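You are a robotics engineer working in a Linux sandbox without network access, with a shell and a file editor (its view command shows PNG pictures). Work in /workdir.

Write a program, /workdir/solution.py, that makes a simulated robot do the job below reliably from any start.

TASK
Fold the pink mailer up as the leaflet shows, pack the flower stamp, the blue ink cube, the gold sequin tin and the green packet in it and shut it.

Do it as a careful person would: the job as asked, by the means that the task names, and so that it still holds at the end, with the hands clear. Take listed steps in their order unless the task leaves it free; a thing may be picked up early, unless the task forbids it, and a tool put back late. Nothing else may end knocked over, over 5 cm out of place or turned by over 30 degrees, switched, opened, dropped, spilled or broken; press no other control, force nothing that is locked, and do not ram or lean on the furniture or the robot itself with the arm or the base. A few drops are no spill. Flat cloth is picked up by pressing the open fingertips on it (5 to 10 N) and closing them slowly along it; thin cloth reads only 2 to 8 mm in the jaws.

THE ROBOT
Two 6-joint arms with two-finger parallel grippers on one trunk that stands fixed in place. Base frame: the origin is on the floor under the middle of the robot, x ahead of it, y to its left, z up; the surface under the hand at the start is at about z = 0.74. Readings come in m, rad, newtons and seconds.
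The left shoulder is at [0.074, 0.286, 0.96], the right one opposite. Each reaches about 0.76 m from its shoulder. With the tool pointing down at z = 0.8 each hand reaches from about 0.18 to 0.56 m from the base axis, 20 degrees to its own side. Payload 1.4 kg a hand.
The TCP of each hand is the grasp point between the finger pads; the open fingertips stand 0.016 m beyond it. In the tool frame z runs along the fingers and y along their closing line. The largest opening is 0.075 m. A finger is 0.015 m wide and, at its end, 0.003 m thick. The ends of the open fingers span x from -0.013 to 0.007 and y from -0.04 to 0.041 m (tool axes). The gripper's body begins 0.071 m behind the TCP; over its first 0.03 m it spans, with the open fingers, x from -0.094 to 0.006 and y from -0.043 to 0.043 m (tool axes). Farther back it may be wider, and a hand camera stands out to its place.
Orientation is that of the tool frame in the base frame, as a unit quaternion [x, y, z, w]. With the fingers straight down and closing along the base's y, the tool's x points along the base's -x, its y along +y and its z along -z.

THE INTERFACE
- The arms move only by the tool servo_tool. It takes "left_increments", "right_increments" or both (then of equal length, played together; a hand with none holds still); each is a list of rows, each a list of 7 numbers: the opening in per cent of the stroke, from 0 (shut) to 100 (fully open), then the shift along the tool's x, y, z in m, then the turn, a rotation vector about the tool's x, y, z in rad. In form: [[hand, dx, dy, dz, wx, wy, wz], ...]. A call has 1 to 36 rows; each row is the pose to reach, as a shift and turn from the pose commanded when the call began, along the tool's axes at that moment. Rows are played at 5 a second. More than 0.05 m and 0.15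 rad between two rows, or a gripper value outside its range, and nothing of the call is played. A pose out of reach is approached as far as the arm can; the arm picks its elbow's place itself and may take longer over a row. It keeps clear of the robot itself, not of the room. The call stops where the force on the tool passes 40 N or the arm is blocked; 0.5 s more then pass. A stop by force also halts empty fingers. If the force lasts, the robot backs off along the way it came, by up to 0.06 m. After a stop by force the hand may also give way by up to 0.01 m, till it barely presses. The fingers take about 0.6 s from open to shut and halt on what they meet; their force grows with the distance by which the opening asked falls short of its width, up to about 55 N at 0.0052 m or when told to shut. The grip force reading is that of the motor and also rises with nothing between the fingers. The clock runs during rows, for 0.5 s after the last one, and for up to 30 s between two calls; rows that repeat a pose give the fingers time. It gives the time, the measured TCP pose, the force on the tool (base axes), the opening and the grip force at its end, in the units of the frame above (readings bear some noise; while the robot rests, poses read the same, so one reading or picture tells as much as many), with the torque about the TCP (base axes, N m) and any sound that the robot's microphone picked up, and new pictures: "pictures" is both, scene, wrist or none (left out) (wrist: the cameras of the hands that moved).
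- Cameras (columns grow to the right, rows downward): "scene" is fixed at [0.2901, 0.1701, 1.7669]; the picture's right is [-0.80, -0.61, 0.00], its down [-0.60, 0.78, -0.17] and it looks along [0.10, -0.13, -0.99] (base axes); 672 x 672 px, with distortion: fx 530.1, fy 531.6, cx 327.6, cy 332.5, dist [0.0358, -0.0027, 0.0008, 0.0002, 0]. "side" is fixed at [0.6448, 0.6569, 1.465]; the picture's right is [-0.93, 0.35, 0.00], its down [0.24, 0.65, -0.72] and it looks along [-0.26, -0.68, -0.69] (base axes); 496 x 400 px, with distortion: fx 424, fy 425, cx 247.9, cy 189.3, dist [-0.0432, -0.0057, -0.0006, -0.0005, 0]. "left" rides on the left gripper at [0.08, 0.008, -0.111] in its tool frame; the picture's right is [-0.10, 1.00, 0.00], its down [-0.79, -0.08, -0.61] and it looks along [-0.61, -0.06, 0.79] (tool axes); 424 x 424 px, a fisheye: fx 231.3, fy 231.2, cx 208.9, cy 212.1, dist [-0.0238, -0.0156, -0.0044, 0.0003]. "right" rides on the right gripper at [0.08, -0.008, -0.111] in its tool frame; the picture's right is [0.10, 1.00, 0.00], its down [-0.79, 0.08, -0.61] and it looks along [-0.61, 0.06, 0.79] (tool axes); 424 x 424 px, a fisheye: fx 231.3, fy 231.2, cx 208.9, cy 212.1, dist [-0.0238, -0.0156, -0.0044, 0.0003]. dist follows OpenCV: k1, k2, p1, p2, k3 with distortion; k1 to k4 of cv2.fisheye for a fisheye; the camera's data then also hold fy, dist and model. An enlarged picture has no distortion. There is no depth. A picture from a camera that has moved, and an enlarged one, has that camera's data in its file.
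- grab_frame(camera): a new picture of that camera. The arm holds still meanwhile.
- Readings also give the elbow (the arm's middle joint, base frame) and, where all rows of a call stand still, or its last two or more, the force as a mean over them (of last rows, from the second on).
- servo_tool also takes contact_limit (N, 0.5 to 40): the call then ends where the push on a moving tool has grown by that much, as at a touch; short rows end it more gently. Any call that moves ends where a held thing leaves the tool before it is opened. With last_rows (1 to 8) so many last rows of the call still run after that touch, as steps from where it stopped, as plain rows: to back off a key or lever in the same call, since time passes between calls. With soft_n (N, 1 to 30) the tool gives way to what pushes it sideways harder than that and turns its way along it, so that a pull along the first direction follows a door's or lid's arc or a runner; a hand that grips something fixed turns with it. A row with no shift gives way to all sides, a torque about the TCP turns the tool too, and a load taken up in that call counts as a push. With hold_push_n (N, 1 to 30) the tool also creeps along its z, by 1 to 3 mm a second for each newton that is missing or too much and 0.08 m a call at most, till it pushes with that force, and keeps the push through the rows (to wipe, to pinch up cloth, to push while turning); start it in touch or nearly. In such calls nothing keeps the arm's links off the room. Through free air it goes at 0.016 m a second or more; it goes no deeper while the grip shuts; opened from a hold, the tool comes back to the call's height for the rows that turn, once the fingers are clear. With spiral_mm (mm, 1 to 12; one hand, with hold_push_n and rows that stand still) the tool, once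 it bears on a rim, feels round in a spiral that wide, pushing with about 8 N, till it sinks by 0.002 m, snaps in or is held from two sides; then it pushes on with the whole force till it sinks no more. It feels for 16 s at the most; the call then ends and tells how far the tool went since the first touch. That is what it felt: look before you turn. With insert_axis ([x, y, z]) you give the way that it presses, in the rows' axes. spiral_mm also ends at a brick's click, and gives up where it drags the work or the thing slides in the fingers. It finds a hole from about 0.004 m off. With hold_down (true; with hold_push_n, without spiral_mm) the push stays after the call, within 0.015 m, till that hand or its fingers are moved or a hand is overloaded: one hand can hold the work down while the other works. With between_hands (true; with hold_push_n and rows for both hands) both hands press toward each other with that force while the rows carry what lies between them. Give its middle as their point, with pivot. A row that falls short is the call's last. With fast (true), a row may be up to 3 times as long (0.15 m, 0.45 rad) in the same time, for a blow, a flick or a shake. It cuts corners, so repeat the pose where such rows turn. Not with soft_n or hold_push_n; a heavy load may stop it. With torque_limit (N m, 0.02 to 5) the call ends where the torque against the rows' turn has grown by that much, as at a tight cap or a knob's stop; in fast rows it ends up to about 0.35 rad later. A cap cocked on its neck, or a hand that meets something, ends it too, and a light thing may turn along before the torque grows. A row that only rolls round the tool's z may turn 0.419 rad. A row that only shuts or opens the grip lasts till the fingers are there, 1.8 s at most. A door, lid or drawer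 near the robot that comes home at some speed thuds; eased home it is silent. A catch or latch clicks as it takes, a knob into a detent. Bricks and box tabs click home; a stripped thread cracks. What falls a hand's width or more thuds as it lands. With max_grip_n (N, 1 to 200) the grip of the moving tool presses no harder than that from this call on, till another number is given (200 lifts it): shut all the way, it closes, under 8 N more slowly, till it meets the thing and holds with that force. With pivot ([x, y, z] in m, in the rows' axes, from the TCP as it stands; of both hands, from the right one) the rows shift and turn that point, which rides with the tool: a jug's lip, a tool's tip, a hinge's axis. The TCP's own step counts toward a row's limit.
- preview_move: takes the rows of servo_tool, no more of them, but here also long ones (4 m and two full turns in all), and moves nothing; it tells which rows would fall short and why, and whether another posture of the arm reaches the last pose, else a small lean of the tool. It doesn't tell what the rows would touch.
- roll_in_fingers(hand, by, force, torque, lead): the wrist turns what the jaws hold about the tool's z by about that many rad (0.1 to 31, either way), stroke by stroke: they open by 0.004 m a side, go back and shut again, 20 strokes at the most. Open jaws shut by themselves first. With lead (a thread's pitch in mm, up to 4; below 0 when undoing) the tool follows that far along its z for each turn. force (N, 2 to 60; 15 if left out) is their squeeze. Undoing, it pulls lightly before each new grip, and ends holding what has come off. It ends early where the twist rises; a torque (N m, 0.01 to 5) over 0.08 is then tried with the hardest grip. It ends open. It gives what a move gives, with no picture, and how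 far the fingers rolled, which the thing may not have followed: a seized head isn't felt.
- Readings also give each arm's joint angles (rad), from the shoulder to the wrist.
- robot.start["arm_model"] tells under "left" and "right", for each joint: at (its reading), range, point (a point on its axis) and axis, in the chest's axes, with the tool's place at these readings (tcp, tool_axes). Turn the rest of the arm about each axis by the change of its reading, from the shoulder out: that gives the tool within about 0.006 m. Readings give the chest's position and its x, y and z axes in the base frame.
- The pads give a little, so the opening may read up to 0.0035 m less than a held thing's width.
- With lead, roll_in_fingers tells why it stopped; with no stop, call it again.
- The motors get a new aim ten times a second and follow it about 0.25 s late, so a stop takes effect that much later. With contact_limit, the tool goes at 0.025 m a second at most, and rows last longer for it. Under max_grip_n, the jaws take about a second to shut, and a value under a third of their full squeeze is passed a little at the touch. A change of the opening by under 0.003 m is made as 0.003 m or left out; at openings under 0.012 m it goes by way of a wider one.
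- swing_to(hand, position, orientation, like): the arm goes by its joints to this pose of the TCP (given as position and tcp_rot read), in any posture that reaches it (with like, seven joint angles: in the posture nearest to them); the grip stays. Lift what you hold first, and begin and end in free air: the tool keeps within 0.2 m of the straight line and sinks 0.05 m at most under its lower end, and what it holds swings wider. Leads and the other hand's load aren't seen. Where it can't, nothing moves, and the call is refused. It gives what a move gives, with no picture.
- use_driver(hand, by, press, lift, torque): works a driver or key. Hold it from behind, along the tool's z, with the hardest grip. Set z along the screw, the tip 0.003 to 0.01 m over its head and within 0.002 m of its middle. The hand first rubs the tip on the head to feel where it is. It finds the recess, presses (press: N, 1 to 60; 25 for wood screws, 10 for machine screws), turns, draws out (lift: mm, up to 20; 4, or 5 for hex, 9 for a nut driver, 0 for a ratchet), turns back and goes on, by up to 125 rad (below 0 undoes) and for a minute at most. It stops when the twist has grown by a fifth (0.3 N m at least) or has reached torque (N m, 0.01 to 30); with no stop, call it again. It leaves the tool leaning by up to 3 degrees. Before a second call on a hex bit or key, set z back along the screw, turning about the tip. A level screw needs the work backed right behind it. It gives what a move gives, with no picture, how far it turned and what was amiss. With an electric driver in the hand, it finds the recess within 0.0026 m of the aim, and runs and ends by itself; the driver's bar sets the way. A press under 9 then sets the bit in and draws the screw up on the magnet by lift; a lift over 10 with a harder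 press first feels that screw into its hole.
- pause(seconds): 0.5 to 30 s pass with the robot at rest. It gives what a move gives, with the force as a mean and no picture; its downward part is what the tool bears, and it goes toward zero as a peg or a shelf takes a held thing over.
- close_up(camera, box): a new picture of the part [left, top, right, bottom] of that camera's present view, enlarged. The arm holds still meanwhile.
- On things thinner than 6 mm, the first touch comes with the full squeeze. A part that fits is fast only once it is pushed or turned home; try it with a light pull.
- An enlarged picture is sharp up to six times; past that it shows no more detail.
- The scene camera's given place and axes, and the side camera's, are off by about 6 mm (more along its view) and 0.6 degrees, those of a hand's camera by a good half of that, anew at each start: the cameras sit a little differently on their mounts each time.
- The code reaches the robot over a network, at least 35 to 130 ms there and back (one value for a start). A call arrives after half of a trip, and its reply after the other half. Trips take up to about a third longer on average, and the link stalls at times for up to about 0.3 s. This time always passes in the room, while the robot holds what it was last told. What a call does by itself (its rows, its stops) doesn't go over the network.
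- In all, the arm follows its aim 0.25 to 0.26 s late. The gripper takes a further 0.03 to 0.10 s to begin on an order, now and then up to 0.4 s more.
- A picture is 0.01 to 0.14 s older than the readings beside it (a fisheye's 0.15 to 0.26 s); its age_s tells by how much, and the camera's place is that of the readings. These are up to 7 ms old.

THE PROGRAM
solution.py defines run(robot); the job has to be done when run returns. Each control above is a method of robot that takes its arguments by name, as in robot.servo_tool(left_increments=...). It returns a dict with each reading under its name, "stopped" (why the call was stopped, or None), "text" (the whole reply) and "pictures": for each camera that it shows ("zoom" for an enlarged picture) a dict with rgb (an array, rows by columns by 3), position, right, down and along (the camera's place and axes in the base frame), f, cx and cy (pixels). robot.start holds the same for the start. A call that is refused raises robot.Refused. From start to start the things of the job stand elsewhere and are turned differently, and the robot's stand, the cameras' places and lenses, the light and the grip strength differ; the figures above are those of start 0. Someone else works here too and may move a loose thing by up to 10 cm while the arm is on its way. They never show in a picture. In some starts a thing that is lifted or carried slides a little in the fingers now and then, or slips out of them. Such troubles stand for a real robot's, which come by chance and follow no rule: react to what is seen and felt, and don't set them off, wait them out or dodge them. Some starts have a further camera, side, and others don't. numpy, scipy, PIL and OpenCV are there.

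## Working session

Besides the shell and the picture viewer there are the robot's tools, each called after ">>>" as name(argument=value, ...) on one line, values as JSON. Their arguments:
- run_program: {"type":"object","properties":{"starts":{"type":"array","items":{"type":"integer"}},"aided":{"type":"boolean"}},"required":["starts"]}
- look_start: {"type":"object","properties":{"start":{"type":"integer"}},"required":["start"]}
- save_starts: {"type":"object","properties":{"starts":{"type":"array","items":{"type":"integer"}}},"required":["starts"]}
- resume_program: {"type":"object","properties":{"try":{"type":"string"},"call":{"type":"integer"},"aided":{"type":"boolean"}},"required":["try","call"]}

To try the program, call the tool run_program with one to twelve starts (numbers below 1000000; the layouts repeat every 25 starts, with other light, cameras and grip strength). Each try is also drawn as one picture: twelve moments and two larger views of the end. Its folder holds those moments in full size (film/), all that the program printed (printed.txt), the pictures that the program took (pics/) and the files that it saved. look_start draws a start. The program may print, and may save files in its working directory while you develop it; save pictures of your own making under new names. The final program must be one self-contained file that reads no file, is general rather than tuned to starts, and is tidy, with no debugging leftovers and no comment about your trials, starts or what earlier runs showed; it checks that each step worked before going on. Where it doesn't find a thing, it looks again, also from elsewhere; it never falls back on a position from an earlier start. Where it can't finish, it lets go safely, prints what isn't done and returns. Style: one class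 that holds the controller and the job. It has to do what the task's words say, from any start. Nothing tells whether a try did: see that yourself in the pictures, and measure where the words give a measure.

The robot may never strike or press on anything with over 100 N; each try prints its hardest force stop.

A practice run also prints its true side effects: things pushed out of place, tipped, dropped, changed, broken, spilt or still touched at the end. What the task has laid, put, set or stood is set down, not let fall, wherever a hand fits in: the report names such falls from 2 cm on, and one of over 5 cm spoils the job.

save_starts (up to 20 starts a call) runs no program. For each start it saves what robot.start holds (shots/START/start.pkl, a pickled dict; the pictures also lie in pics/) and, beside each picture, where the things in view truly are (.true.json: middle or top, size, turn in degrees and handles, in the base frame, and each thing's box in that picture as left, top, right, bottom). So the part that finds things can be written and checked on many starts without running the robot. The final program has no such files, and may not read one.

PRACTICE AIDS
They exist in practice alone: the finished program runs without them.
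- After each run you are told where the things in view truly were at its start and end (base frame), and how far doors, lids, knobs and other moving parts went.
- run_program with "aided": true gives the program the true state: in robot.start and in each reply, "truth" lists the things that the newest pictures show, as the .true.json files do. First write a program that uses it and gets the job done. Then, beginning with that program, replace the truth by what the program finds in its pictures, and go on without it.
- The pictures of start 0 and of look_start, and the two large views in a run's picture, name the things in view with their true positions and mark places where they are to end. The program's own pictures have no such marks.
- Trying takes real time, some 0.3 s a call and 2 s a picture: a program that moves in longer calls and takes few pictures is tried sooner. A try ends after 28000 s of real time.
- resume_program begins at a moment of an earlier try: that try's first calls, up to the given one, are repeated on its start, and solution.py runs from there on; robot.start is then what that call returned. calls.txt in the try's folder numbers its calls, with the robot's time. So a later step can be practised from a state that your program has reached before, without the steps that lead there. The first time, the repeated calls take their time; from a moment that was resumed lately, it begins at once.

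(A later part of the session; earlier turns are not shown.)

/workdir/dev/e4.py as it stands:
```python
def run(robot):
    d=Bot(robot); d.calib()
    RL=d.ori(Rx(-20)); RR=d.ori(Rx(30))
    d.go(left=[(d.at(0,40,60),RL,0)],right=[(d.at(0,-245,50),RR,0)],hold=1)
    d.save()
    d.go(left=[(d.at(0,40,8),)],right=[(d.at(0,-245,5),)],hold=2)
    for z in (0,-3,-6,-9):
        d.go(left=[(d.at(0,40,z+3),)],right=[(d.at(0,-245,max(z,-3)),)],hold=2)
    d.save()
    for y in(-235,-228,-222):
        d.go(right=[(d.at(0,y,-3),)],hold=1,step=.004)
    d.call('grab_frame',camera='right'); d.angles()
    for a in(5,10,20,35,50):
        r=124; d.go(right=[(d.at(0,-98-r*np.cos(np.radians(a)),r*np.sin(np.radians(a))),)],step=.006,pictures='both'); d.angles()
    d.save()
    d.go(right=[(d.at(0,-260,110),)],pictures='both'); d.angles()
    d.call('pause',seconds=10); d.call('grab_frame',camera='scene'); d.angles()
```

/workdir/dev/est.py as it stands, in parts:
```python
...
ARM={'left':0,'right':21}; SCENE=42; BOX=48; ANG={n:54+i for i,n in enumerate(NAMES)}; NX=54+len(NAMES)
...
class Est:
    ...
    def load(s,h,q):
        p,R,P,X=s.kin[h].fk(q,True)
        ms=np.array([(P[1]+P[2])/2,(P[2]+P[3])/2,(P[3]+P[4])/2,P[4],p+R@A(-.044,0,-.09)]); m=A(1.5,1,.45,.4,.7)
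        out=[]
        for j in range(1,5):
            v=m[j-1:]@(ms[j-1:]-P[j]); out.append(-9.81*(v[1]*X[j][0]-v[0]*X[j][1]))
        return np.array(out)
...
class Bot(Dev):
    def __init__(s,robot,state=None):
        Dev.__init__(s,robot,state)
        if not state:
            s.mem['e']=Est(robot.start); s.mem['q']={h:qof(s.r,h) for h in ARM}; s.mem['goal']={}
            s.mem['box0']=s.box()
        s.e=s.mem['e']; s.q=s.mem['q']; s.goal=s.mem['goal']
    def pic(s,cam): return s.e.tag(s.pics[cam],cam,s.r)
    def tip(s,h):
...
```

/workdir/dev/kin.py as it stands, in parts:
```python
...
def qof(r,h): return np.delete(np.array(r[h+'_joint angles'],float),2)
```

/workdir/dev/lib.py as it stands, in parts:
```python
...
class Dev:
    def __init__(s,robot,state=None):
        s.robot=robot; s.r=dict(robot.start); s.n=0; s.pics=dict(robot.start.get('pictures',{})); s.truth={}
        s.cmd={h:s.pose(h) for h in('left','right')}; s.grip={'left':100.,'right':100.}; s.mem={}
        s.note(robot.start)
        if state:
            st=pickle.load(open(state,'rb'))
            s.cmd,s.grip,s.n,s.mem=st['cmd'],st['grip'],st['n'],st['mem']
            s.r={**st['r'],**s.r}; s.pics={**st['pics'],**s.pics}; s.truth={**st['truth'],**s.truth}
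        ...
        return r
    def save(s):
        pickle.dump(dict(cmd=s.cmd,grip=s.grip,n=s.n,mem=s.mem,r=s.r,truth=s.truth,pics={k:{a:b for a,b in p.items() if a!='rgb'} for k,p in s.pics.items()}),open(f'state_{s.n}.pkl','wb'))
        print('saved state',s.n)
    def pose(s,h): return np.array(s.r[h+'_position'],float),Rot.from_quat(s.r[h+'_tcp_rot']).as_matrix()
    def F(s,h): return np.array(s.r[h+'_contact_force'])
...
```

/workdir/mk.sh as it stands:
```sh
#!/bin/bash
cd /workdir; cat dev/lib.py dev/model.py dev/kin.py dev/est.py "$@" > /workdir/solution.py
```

>>> run_program(starts=[7], aided=true)

```text
start 7: the program crashed; ended at 16 s after 5 calls; force stops 0; side effects: none; picture: runs/007_start7/film.png
truly, at the start (base frame, m): pink mailer middle [0.342, 0.081, 0.741], turned -82.0 degrees; flower stamp middle [0.481, -0.457, 0.757], turned 6.0 degrees; pink mailer inside top [0.345, 0.082, 0.743], turned -82.0 degrees; blue ink cube middle [0.48, -0.384, 0.757], turned -8.0 degrees; gold sequin tin middle [0.48, -0.31, 0.757], turned 0.0 degrees; green packet middle [0.479, -0.237, 0.757], turned 4.0 degrees; pink mailer front wall middle [0.25, 0.068, 0.741], turned to 0.0 degrees (shut 90.0, open 0.0); pink mailer right front ear middle [0.269, -0.053, 0.741], turned to -0.0 degrees (shut 90.0, open 0.0); pink mailer right outer wall middle [0.36, -0.047, 0.741], turned to 0.0 degrees (shut 90.0, open 0.0); pink mailer right wall top middle [0.365, -0.082, 0.741], turned to 0.0 degrees (shut 90.0, open 0.0); pink mailer left front ear middle [0.233, 0.189, 0.741], turned to -0.0 degrees (shut 90.0, open 0.0); pink mailer back wall middle [0.434, 0.095, 0.741], turned to -0.0 degrees (shut 90.0, open 0.0); pink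 mailer left outer wall middle [0.323, 0.21, 0.741], turned to 0.0 degrees (shut 90.0, open 0.0); pink mailer right inner wall middle [0.37, -0.116, 0.741], turned to 0.0 degrees (shut 90.0, open 0.0); pink mailer right back ear middle [0.45, -0.027, 0.741], turned to 0.0 degrees (shut 90.0, open 0.0); pink mailer left wall top middle [0.318, 0.244, 0.741], turned to 0.0 degrees (shut 90.0, open 0.0)
truly, at the end (base frame, m): pink mailer middle [0.342, 0.081, 0.741], turned -82.0 degrees; flower stamp middle [0.481, -0.457, 0.757], turned 6.0 degrees; pink mailer inside top [0.345, 0.082, 0.743], turned -82.0 degrees; blue ink cube middle [0.48, -0.384, 0.757], turned -8.0 degrees; gold sequin tin middle [0.48, -0.31, 0.757], turned 0.0 degrees; green packet middle [0.479, -0.237, 0.757], turned 4.0 degrees; pink mailer right inner wall middle [0.37, -0.116, 0.741], turned to 0.0 degrees (shut 90.0, open 0.0); pink mailer left outer wall middle [0.323, 0.21, 0.741], turned to 0.0 degrees (shut 90.0, open 0.0); pink mailer right wall top middle [0.365, -0.082, 0.741], turned to 0.0 degrees (shut 90.0, open 0.0); pink mailer back wall middle [0.434, 0.095, 0.741], turned to -0.0 degrees (shut 90.0, open 0.0); pink mailer front wall middle [0.25, 0.068, 0.741], turned to 0.0 degrees (shut 90.0, open 0.0); pink mailer left back ear middle [0.414, 0.216, 0.741], turned to 0.0 degrees (shut 90.0, open 0.0); pink mailer left wall top middle [0.318, 0.244, 0.741], turned to 0.0 degrees (shut 90.0, open 0.0); pink mailer right outer wall middle [0.36, -0.047, 0.741], turned to 0.0 degrees (shut 90.0, open 0.0); pink mailer left front ear middle [0.233, 0.189, 0.741], turned to -0.0 degrees (shut 90.0, open 0.0); pink mailer left inner wall middle [0.313, 0.278, 0.741], turned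 to 0.0 degrees (shut 90.0, open 0.0)
truly, parts that move: pink mailer front wall turns from 90 (shut) to 0 (open) degrees: 0 at the start, 0 to 0 on the way, 0 at the end; pink mailer right front ear turns from 90 (shut) to 0 (open) degrees: -0 at the start, -0 to -0 on the way, -0 at the end; pink mailer right outer wall turns from 90 (shut) to 0 (open) degrees: 0 at the start, 0 to 0 on the way, 0 at the end; pink mailer right wall top turns from 90 (shut) to 0 (open) degrees: 0 at the start, 0 to 0 on the way, 0 at the end; pink mailer left front ear turns from 90 (shut) to 0 (open) degrees: -0 at the start, -0 to -0 on the way, -0 at the end; pink mailer back wall turns from 90 (shut) to 0 (open) degrees: -0 at the start, -0 to -0 on the way, -0 at the end; pink mailer left outer wall turns from 90 (shut) to 0 (open) degrees: 0 at the start, 0 to 0 on the way, 0 at the end; pink mailer right inner wall turns from 90 (shut) to 0 (open) degrees: 0 at the start, 0 to 0 on the way, 0 at the end
110.4] err=[-1.2  2.2  0.4] rot=0.3 F=[ 1.5 -0.6  0. ] gap=74.9 q=[ 0.04  0.17  2.09  0.71  1.38 -0.08]
#1 t=2.4 r tip=[  31.2 -171.8  110.5] err=[ 1.3 -1.7  0.5] rot=0.2 F=[-0.6 -0.1  0.4] gap=74.9 q=[ 0.49  0.56  1.54  0.86  1.38 -0.05]
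[(458, 411), (458, 417), (492, 340)] [ 0.  -0.   0.   0.   0.  -0.1 -0.1 -0.  -0.   0.2 -0.2 -0.1 -0.  -0.  -0.  -0.   0.   0. ]
#2 t=5.4 l tip=[ 29.5 171.2 109.1] err=[-0.5  1.2 -0.9] rot=0.3 F=[ 0.7  0.2 -0.5] gap=74.9 q=[ 0.2  -0.29  2.68  0.1   1.45 -0.88]
#2 t=5.4 r tip=[  30.4 -171.1  109.7] err=[ 0.4 -1.1 -0.3] rot=0.5 F=[0.3 0.1 0.3] gap=74.9 q=[ 0.6   0.2   2.2   0.19  1.46 -0.98]
[(443, 340), (448, 363)] [ 0.  -0.  -0.1  0.1 -0.5 -0.6 -0.   0.1  0.1 -0.   0.1  0.3]
#3 t=9.8 l tip=[ 30.7 169.8 109.4] err=[ 0.7 -0.2 -0.6] rot=0.3 F=[0.  0.3 0.7] gap=74.9 q=[-0.3   0.18  2.32  0.49  0.96  0.75]
#3 t=9.8 r tip=[  29.1 -170.6  109.2] err=[-0.9 -0.6 -0.8] rot=0.4 F=[ 0.7  0.4 -0.4] gap=74.9 q=[0.24 0.56 1.76 0.69 1.   0.81]
[(381, 319), (383, 325)] [-0.1 -0.1 -0.2 -0.3  0.4 -0.6  0.  -0.2  0.1 -0.1 -0.6  0.1]
#4 t=13.1 l tip=[ 29.  170.5 108.9] err=[-1.   0.5 -1.1] rot=0.6 F=[ 0.7  0.6 -0.1] gap=74.9 q=[ 0.29 -0.14  2.49  0.27  1.78  0.07]
#4 t=13.1 r tip=[  29.3 -169.3  108.6] err=[-0.7  0.7 -1.4] rot=0.3 F=[ 0.7  0.3 -0.5] gap=74.9 q=[ 0.65  0.32  1.97  0.4   1.77 -0.08]
[(322, 273), (328, 284)] [ 0.  -0.2  0.2  0.3 -0.2 -0.5  0.3  0.1  0.   0.5 -0.3  1.5]
#5 t=15.9 l tip=[ 1.9 41.2 60.1] err=[1.9 1.2 0.1] rot=0.2 F=[-0.1  1.2  0.1] gap=0.0 q=[0.34 0.37 2.12 0.45 1.26 0.54]
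#5 t=15.9 r tip=[  -0.8 -245.3   49.6] err=[-0.8 -0.3 -0.4] rot=0.3 F=[-0.4 -0.1 -0.3] gap=0.0 q=[ 0.15  0.68  1.74  0.8   1.06 -0.04]
Traceback (most recent call last):
  File "solution.py", line 355, in run
    d.save()
    ~~~~~~^^
  File "solution.py", line 39, in save
    pickle.dump(dict(cmd=s.cmd,grip=s.grip,n=s.n,mem=s.mem,r=s.r,truth=s.truth,pics={k:{a:b for a,b in p.items() if a!='rgb'} for k,p in s.pics.items()}),open(f'state_{s.n}.pkl','wb'))
    ~~~~~~~~~~~^^^^^^^^^^^^^^^^^^^^^^^^^^^^^^^^^^^^^^^^^^^^^^^^^^^^^^^^^^^^^^^^^^^^^^^^^^^^^^^^^^^^^^^^^^^^^^^^^^^^^^^^^^^^^^^^^^^^^^^^^^^^^^^^^^^^^^^^^^^^^^^^^^^^^^^^^^^^^^^^^^^^^^^^^
_pickle.PicklingError: Can't pickle <class '<run_path>.Est'>: import of module '<run_path>' failed
```

```bash
cd /workdir; python3 - <<'E'
s=open('dev/lib.py').read()
a=s.index("    def save(s):"); b=s.index("    def pose(s,h)")
s=s[:a]+'''    def save(s):
        with open('states.pkl','ab') as f: pickle.dump(dict(cmd=s.cmd,grip=s.grip,n=s.n,mem=s.mem,r=s.r,truth=s.truth,x=s.e.x,P=s.e.P,pics={k:{a:b for a,b in p.items() if a!='rgb'} for k,p in s.pics.items()}),f)
'''+s[b:]
s=s.replace("            st=pickle.load(open(state,'rb'))\n","""            with open(f'/workdir/runs/{state[0]}/states.pkl','rb') as f:
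                while True:
                    try: t=pickle.load(f)
                    except EOFError: break
                    if t['n']==state[1]: st=t
            s.st=st
""")
open('dev/lib.py','w').write(s)
s=open('dev/est.py').read()
a=s.index("        if not state:\n"); b=s.index("    def pic(s,cam)")
s=s[:a]+'''        if not state: s.mem.update(start={k:robot.start[k] for k in('arm_model','chest position')},q={h:qof(s.r,h) for h in ARM})
        s.e=Est(s.mem['start']); s.q=s.mem['q']
        if state: s.e.x,s.e.P=s.st['x'],s.st['P']
'''+s[b:]
s=s.replace("        plan={}\n","        plan={}; s.save()\n")
open('dev/est.py','w').write(s)
E
./mk.sh dev/e4.py
```

```text
(no output)
```

>>> run_program(starts=[7], aided=true)

```text
start 7: the program ran to its end; ended at 45 s after 22 calls; force stops 0; side effects: swap box is still touched; picture: runs/008_start7/film.png
truly, at the start (base frame, m): pink mailer middle [0.342, 0.081, 0.741], turned -82.0 degrees; flower stamp middle [0.481, -0.457, 0.757], turned 6.0 degrees; pink mailer inside top [0.345, 0.082, 0.743], turned -82.0 degrees; blue ink cube middle [0.48, -0.384, 0.757], turned -8.0 degrees; gold sequin tin middle [0.48, -0.31, 0.757], turned 0.0 degrees; green packet middle [0.479, -0.237, 0.757], turned 4.0 degrees; pink mailer front wall middle [0.25, 0.068, 0.741], turned to 0.0 degrees (shut 90.0, open 0.0); pink mailer right front ear middle [0.269, -0.053, 0.741], turned to -0.0 degrees (shut 90.0, open 0.0); pink mailer right outer wall middle [0.36, -0.047, 0.741], turned to 0.0 degrees (shut 90.0, open 0.0); pink mailer right wall top middle [0.365, -0.082, 0.741], turned to 0.0 degrees (shut 90.0, open 0.0); pink mailer left front ear middle [0.233, 0.189, 0.741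], turned to -0.0 degrees (shut 90.0, open 0.0); pink mailer back wall middle [0.434, 0.095, 0.741], turned to -0.0 degrees (shut 90.0, open 0.0); pink mailer left outer wall middle [0.323, 0.21, 0.741], turned to 0.0 degrees (shut 90.0, open 0.0); pink mailer right inner wall middle [0.37, -0.116, 0.741], turned to 0.0 degrees (shut 90.0, open 0.0); pink mailer right back ear middle [0.45, -0.027, 0.741], turned to 0.0 degrees (shut 90.0, open 0.0); pink mailer left wall top middle [0.318, 0.244, 0.741], turned to 0.0 degrees (shut 90.0, open 0.0)
truly, at the end (base frame, m): pink mailer middle [0.341, 0.08, 0.741], turned -82.0 degrees; flower stamp middle [0.481, -0.457, 0.757], turned 6.0 degrees; pink mailer inside top [0.345, 0.081, 0.743], turned -82.0 degrees; blue ink cube middle [0.48, -0.384, 0.757], turned -8.0 degrees; gold sequin tin middle [0.48, -0.31, 0.757], turned 0.0 degrees; green packet middle [0.479, -0.237, 0.757], turned 4.0 degrees; pink mailer left outer wall middle [0.322, 0.209, 0.741], turned to 0.0 degrees (shut 90.0, open 0.0); pink mailer back wall middle [0.434, 0.094, 0.741], turned to 0.0 degrees (shut 90.0, open 0.0); pink mailer front wall middle [0.25, 0.066, 0.742], turned to 0.0 degrees (shut 90.0, open 0.0); pink mailer left wall top middle [0.317, 0.243, 0.742], turned to -0.0 degrees (shut 90.0, open 0.0); pink mailer left back ear middle [0.414, 0.214, 0.742], turned to 0.0 degrees (shut 90.0, open 0.0); pink mailer left front ear middle [0.233, 0.188, 0.742], turned to 0.0 degrees (shut 90.0, open 0.0); pink mailer right inner wall middle [0.37, -0.117, 0.742], turned to -0.0 degrees (shut 90.0, open 0.0); pink mailer left inner wall middle [0.312, 0.277, 0.742], turned to -0.0 degrees (shut 90.0, open 0.0); pink mailer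 right wall top middle [0.365, -0.083, 0.742], turned to -0.0 degrees (shut 90.0, open 0.0); pink mailer right outer wall middle [0.36, -0.049, 0.742], turned to 0.0 degrees (shut 90.0, open 0.0)
truly, parts that move: pink mailer front wall turns from 90 (shut) to 0 (open) degrees: 0 at the start, 0 to 0 on the way, 0 at the end; pink mailer right front ear turns from 90 (shut) to 0 (open) degrees: -0 at the start, -0 to -0 on the way, 0 at the end; pink mailer right outer wall turns from 90 (shut) to 0 (open) degrees: 0 at the start, 0 to 0 on the way, 0 at the end; pink mailer right wall top turns from 90 (shut) to 0 (open) degrees: 0 at the start, 0 to 0 on the way, -0 at the end; pink mailer left front ear turns from 90 (shut) to 0 (open) degrees: -0 at the start, -0 to -0 on the way, 0 at the end; pink mailer back wall turns from 90 (shut) to 0 (open) degrees: -0 at the start, -0 to -0 on the way, 0 at the end; pink mailer left outer wall turns from 90 (shut) to 0 (open) degrees: 0 at the start, 0 to 0 on the way, 0 at the end; pink mailer right inner wall turns from 90 (shut) to 0 (open) degrees: 0 at the start, 0 to 0 on the way, -0 at the end
ck wall 0, front wall 0, left back ear 0, left front ear 0, left inner wall -0*, left outer wall 0, left wall top -0, right back ear 0*, right front ear 0, right inner wall -0, right outer wall 0, right wall top -0
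   mailer [0.341, 0.081, 0.741] 8.0 0
#16 t=28.3 r tip=[   0.3 -220.9   19.7] err=[ 0.3 -0.8 -1.8] rot=0.5 F=[ 1.4 -0.  -0.8] gap=0.0 q=[0.22 0.74 1.76 0.67 1.06 0.03]
   angles: back wall 0, front wall 0, left back ear 0, left front ear 0, left inner wall -0*, left outer wall 0, left wall top -0, right back ear 0*, right front ear 0, right inner wall -0, right outer wall 0, right wall top -0
   mailer [0.341, 0.081, 0.741] 8.0 0
#17 t=29.7 r tip=[  -0.3 -216.9   40.5] err=[-0.3 -2.3 -1.9] rot=0.4 F=[-0.5  0.2 -0.7] gap=0.0 q=[0.22 0.7  1.75 0.73 1.06 0.04]
   angles: back wall 0, front wall 0, left back ear 0, left front ear 0, left inner wall -0*, left outer wall 0, left wall top -0, right back ear 0*, right front ear 0, right inner wall -0, right outer wall 0, right wall top -0
   mailer [0.341, 0.08, 0.741] 8.0 0
#18 t=31.5 r tip=[  -0.2 -200.9   69.2] err=[-0.2 -1.3 -2. ] rot=0.3 F=[ 0.3 -0.  -0.6] gap=0.0 q=[0.26 0.64 1.72 0.8  1.06 0.08]
   angles: back wall 0, front wall 0, left back ear 0, left front ear 0, left inner wall -0*, left outer wall 0, left wall top -0, right back ear 0*, right front ear 0, right inner wall -0, right outer wall 0, right wall top -0
   mailer [0.341, 0.08, 0.741] 8.0 0
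#19 t=33.3 r tip=[  -0.4 -178.4   93.7] err=[-0.4 -0.7 -1.3] rot=0.2 F=[ 0.3 -0.6 -0.7] gap=0.0 q=[0.32 0.6  1.68 0.85 1.06 0.14]
   angles: back wall 0, front wall 0, left back ear 0, left front ear 0, left inner wall -0, left outer wall 0, left wall top -0, right back ear 0*, right front ear 0*, right inner wall -0, right outer wall 0, right wall top -0
   mailer [0.341, 0.08, 0.741] 8.0 0
#20 t=34.7 r tip=[   0.5 -260.5  109. ] err=[ 0.5 -0.5 -1. ] rot=0.4 F=[-0.9 -0.2 -0.7] gap=0.0 q=[ 0.11  0.58  1.64  1.02  1.06 -0.09]
   angles: back wall 0, front wall 0, left back ear 0, left front ear 0, left inner wall -0, left outer wall 0, left wall top -0, right back ear 0*, right front ear 0*, right inner wall -0, right outer wall 0, right wall top -0
   mailer [0.341, 0.08, 0.741] 8.0 0
   angles: back wall 0, front wall 0, left back ear 0, left front ear 0, left inner wall -0, left outer wall 0, left wall top -0, right back ear 0*, right front ear 0*, right inner wall -0, right outer wall 0, right wall top -0
   mailer [0.341, 0.08, 0.741] 8.0 0
```

```bash
cd /workdir; cat runs/008_start7/printed.txt; ls; ls runs; cat dev/e4.py
```

```text
#1 t=2.4 l tip=[ 29.  172.  110.3] err=[-1.   2.   0.3] rot=0.1 F=[ 0.4 -0.4  0.3] gap=74.9 q=[ 0.05  0.17  2.09  0.71  1.38 -0.08]
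#1 t=2.4 r tip=[  30.8 -171.   110.2] err=[ 0.8 -1.   0.2] rot=0.3 F=[-1.2 -0.3 -0.1] gap=74.9 q=[ 0.49  0.56  1.54  0.86  1.38 -0.05]
[(461, 412), (456, 414), (490, 340)] [ 0.  -0.   0.   0.   0.  -0.1 -0.1 -0.  -0.   0.2 -0.2 -0.1 -0.  -0.  -0.  -0.   0.   0. ]
#2 t=5.3 l tip=[ 29.2 170.2 109.2] err=[-0.8  0.2 -0.8] rot=0.4 F=[ 0.8  0.4 -0.5] gap=74.9 q=[ 0.21 -0.28  2.67  0.11  1.45 -0.88]
#2 t=5.3 r tip=[  30.8 -170.8  110.7] err=[ 0.8 -0.8  0.7] rot=0.4 F=[0.3 0.1 0.4] gap=74.9 q=[ 0.6   0.2   2.2   0.19  1.45 -0.98]
[(444, 342), (448, 365)] [ 0.  -0.  -0.1 -0.1 -0.4 -0.  -0.   0.1  0.1 -0.1  0.1  0.6]
#3 t=9.8 l tip=[ 29.8 170.4 109.1] err=[-0.2  0.4 -0.9] rot=0.2 F=[-0.2  0.   1. ] gap=74.9 q=[-0.3   0.18  2.32  0.5   0.96  0.75]
#3 t=9.8 r tip=[  29.2 -170.5  109.1] err=[-0.8 -0.5 -0.9] rot=0.4 F=[ 0.8  0.4 -0.4] gap=74.9 q=[0.24 0.56 1.76 0.69 1.   0.81]
[(381, 322), (378, 322)] [-0.  -0.1 -0.2 -0.4  0.3 -0.5  0.  -0.1  0.1  0.  -0.5  0.3]
#4 t=13.1 l tip=[ 29.6 169.7 109.9] err=[-0.4 -0.3 -0.1] rot=0.3 F=[ 0.6  0.6 -0.1] gap=74.9 q=[ 0.3  -0.14  2.48  0.27  1.79  0.07]
#4 t=13.1 r tip=[  29.5 -170.3  109.4] err=[-0.5 -0.3 -0.6] rot=0.2 F=[-1.8 -1.2 -0.5] gap=74.9 q=[ 0.64  0.32  1.97  0.4   1.77 -0.08]
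[(319, 272), (328, 288)] [ 0.  -0.2  0.2  0.6 -0.1 -1.3  0.2  0.  -0.3  1.1  0.4  1.1]
#5 t=15.9 l tip=[ 2.1 41.6 60.1] err=[2.1 1.6 0.1] rot=0.5 F=[-0.2  1.3  0.2] gap=0.0 q=[0.34 0.37 2.12 0.45 1.26 0.54]
#5 t=15.9 r tip=[  -0.8 -245.5   49.8] err=[-0.8 -0.5 -0.2] rot=0.3 F=[-0.7 -0.1 -0.3] gap=0.0 q=[ 0.15  0.68  1.74  0.8   1.06 -0.04]
#6 t=17.5 l tip=[ 0.8 40.6  6.6] err=[ 0.8  0.6 -1.4] rot=0.4 F=[ 0.2 -0.5  0.3] gap=0.0 q=[0.35 0.52 2.18 0.24 1.26 0.55]
#6 t=17.5 r tip=[  -0.4 -245.8    4.7] err=[-0.4 -0.8 -0.3] rot=0.4 F=[-0.3 -1.   0.9] gap=0.0 q=[ 0.15  0.78  1.77  0.66  1.06 -0.05]
#7 t=18.7 l tip=[ 0.5 40.4  3.5] err=[0.6 0.3 0.5] rot=0.3 F=[0.9 0.3 3.8] gap=0.0 q=[0.35 0.53 2.18 0.23 1.26 0.55]
#7 t=18.7 r tip=[  -0.3 -245.8    0.2] err=[-0.3 -0.8  0.2] rot=0.3 F=[ 0.6  0.  -0.1] gap=0.0 q=[ 0.15  0.8   1.76  0.65  1.06 -0.05]
#8 t=19.9 l tip=[-0.2 40.1  2.6] err=[-0.2  0.1  2.6] rot=0.3 F=[0.4 3.1 8.8] gap=0.0 q=[0.34 0.54 2.18 0.23 1.25 0.55]
#8 t=19.9 r tip=[  -0.  -246.6   -1.9] err=[-0.  -1.6  1.1] rot=0.4 F=[ 0.1 -0.9  1.9] gap=0.0 q=[ 0.15  0.8   1.77  0.65  1.06 -0.05]
#9 t=21.1 l tip=[-0.3 40.1  2.3] err=[-0.2  0.1  5.3] rot=0.4 F=[ 0.7  6.5 17.5] gap=0.0 q=[0.34 0.54 2.18 0.23 1.25 0.55]
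#9 t=21.1 r tip=[  -0.  -246.6   -1.9] err=[-0.  -1.6  1.1] rot=0.4 F=[ 0.3 -0.2  2.1] gap=0.0 q=[ 0.15  0.8   1.77  0.65  1.06 -0.05]
#10 t=22.3 l tip=[-0.9 40.3  1.2] err=[-0.9  0.3  7.2] rot=1.2 F=[ 2.1  9.8 25.2] gap=0.0 q=[0.34 0.55 2.17 0.23 1.24 0.55]
#10 t=22.3 r tip=[  -0.  -246.6   -1.9] err=[-0.  -1.6  1.1] rot=0.4 F=[0.2 0.1 1.8] gap=0.0 q=[ 0.15  0.8   1.77  0.65  1.06 -0.05]
#11 t=23.6 r tip=[  -0.7 -236.8   -2.4] err=[-0.7 -1.8  0.6] rot=0.6 F=[ 0.  -0.5  0.6] gap=0.0 q=[ 0.18  0.8   1.77  0.63  1.06 -0.02]
#12 t=24.8 r tip=[  -0.6 -233.6   -2.6] err=[-0.5 -5.6  0.4] rot=0.9 F=[ 0.1 -5.1  5.2] gap=0.0 q=[ 0.19  0.8   1.77  0.63  1.07 -0.01]
#13 t=26.0 r tip=[  -0.6 -232.6   -2.5] err=[ -0.5 -10.6   0.5] rot=1.6 F=[  1.4 -11.5  11.8] gap=0.0 q=[ 0.19  0.8   1.77  0.63  1.08 -0.  ]
   angles: back wall 0, front wall 0, left back ear 0, left front ear 0, left inner wall -0, left outer wall 0, left wall top -0, right back ear 0*, right front ear -0*, right inner wall -0, right outer wall 0, right wall top -0
   mailer [0.341, 0.081, 0.741] 8.0 0
#15 t=27.3 r tip=[   0.4 -222.6    9.1] err=[ 0.4 -1.1 -1.7] rot=0.5 F=[ 2.6  0.3 -1.1] gap=0.0 q=[0.21 0.77 1.77 0.64 1.06 0.02]
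   angles: back wall 0, front wall 0, left back ear 0, left front ear 0, left inner wall -0*, left outer wall 0, left wall top -0, right back ear 0*, right front ear 0, right inner wall -0, right outer wall 0, right wall top -0
   mailer [0.341, 0.081, 0.741] 8.0 0
#16 t=28.3 r tip=[   0.3 -220.9   19.7] err=[ 0.3 -0.8 -1.8] rot=0.5 F=[ 1.4 -0.  -0.8] gap=0.0 q=[0.22 0.74 1.76 0.67 1.06 0.03]
   angles: back wall 0, front wall 0, left back ear 0, left front ear 0, left inner wall -0*, left outer wall 0, left wall top -0, right back ear 0*, right front ear 0, right inner wall -0, right outer wall 0, right wall top -0
   mailer [0.341, 0.081, 0.741] 8.0 0
#17 t=29.7 r tip=[  -0.3 -216.9   40.5] err=[-0.3 -2.3 -1.9] rot=0.4 F=[-0.5  0.2 -0.7] gap=0.0 q=[0.22 0.7  1.75 0.73 1.06 0.04]
   angles: back wall 0, front wall 0, left back ear 0, left front ear 0, left inner wall -0*, left outer wall 0, left wall top -0, right back ear 0*, right front ear 0, right inner wall -0, right outer wall 0, right wall top -0
   mailer [0.341, 0.08, 0.741] 8.0 0
#18 t=31.5 r tip=[  -0.2 -200.9   69.2] err=[-0.2 -1.3 -2. ] rot=0.3 F=[ 0.3 -0.  -0.6] gap=0.0 q=[0.26 0.64 1.72 0.8  1.06 0.08]
   angles: back wall 0, front wall 0, left back ear 0, left front ear 0, left inner wall -0*, left outer wall 0, left wall top -0, right back ear 0*, right front ear 0, right inner wall -0, right outer wall 0, right wall top -0
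   mailer [0.341, 0.08, 0.741] 8.0 0
#19 t=33.3 r tip=[  -0.4 -178.4   93.7] err=[-0.4 -0.7 -1.3] rot=0.2 F=[ 0.3 -0.6 -0.7] gap=0.0 q=[0.32 0.6  1.68 0.85 1.06 0.14]
   angles: back wall 0, front wall 0, left back ear 0, left front ear 0, left inner wall -0, left outer wall 0, left wall top -0, right back ear 0*, right front ear 0*, right inner wall -0, right outer wall 0, right wall top -0
   mailer [0.341, 0.08, 0.741] 8.0 0
#20 t=34.7 r tip=[   0.5 -260.5  109. ] err=[ 0.5 -0.5 -1. ] rot=0.4 F=[-0.9 -0.2 -0.7] gap=0.0 q=[ 0.11  0.58  1.64  1.02  1.06 -0.09]
   angles: back wall 0, front wall 0, left back ear 0, left front ear 0, left inner wall -0, left outer wall 0, left wall top -0, right back ear 0*, right front ear 0*, right inner wall -0, right outer wall 0, right wall top -0
   mailer [0.341, 0.08, 0.741] 8.0 0
   angles: back wall 0, front wall 0, left back ear 0, left front ear 0, left inner wall -0, left outer wall 0, left wall top -0, right back ear 0*, right front ear 0*, right inner wall -0, right outer wall 0, right wall top -0
   mailer [0.341, 0.08, 0.741] 8.0 0
dev
mk.sh
mo.py
pics
runs
shots
solution.py
start0
v
003_start16
004_start9
005_start9
006_start12
006_start9
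007_start7
008_start7
def run(robot):
    d=Bot(robot); d.calib()
    RL=d.ori(Rx(-20)); RR=d.ori(Rx(30))
    d.go(left=[(d.at(0,40,60),RL,0)],right=[(d.at(0,-245,50),RR,0)],hold=1)
    d.save()
    d.go(left=[(d.at(0,40,8),)],right=[(d.at(0,-245,5),)],hold=2)
    for z in (0,-3,-6,-9):
        d.go(left=[(d.at(0,40,z+3),)],right=[(d.at(0,-245,max(z,-3)),)],hold=2)
    d.save()
    for y in(-235,-228,-222):
        d.go(right=[(d.at(0,y,-3),)],hold=1,step=.004)
    d.call('grab_frame',camera='right'); d.angles()
    for a in(5,10,20,35,50):
        r=124; d.go(right=[(d.at(0,-98-r*np.cos(np.radians(a)),r*np.sin(np.radians(a))),)],step=.006,pictures='both'); d.angles()
    d.save()
    d.go(right=[(d.at(0,-260,110),)],pictures='both'); d.angles()
    d.call('pause',seconds=10); d.call('grab_frame',camera='scene'); d.angles()
```

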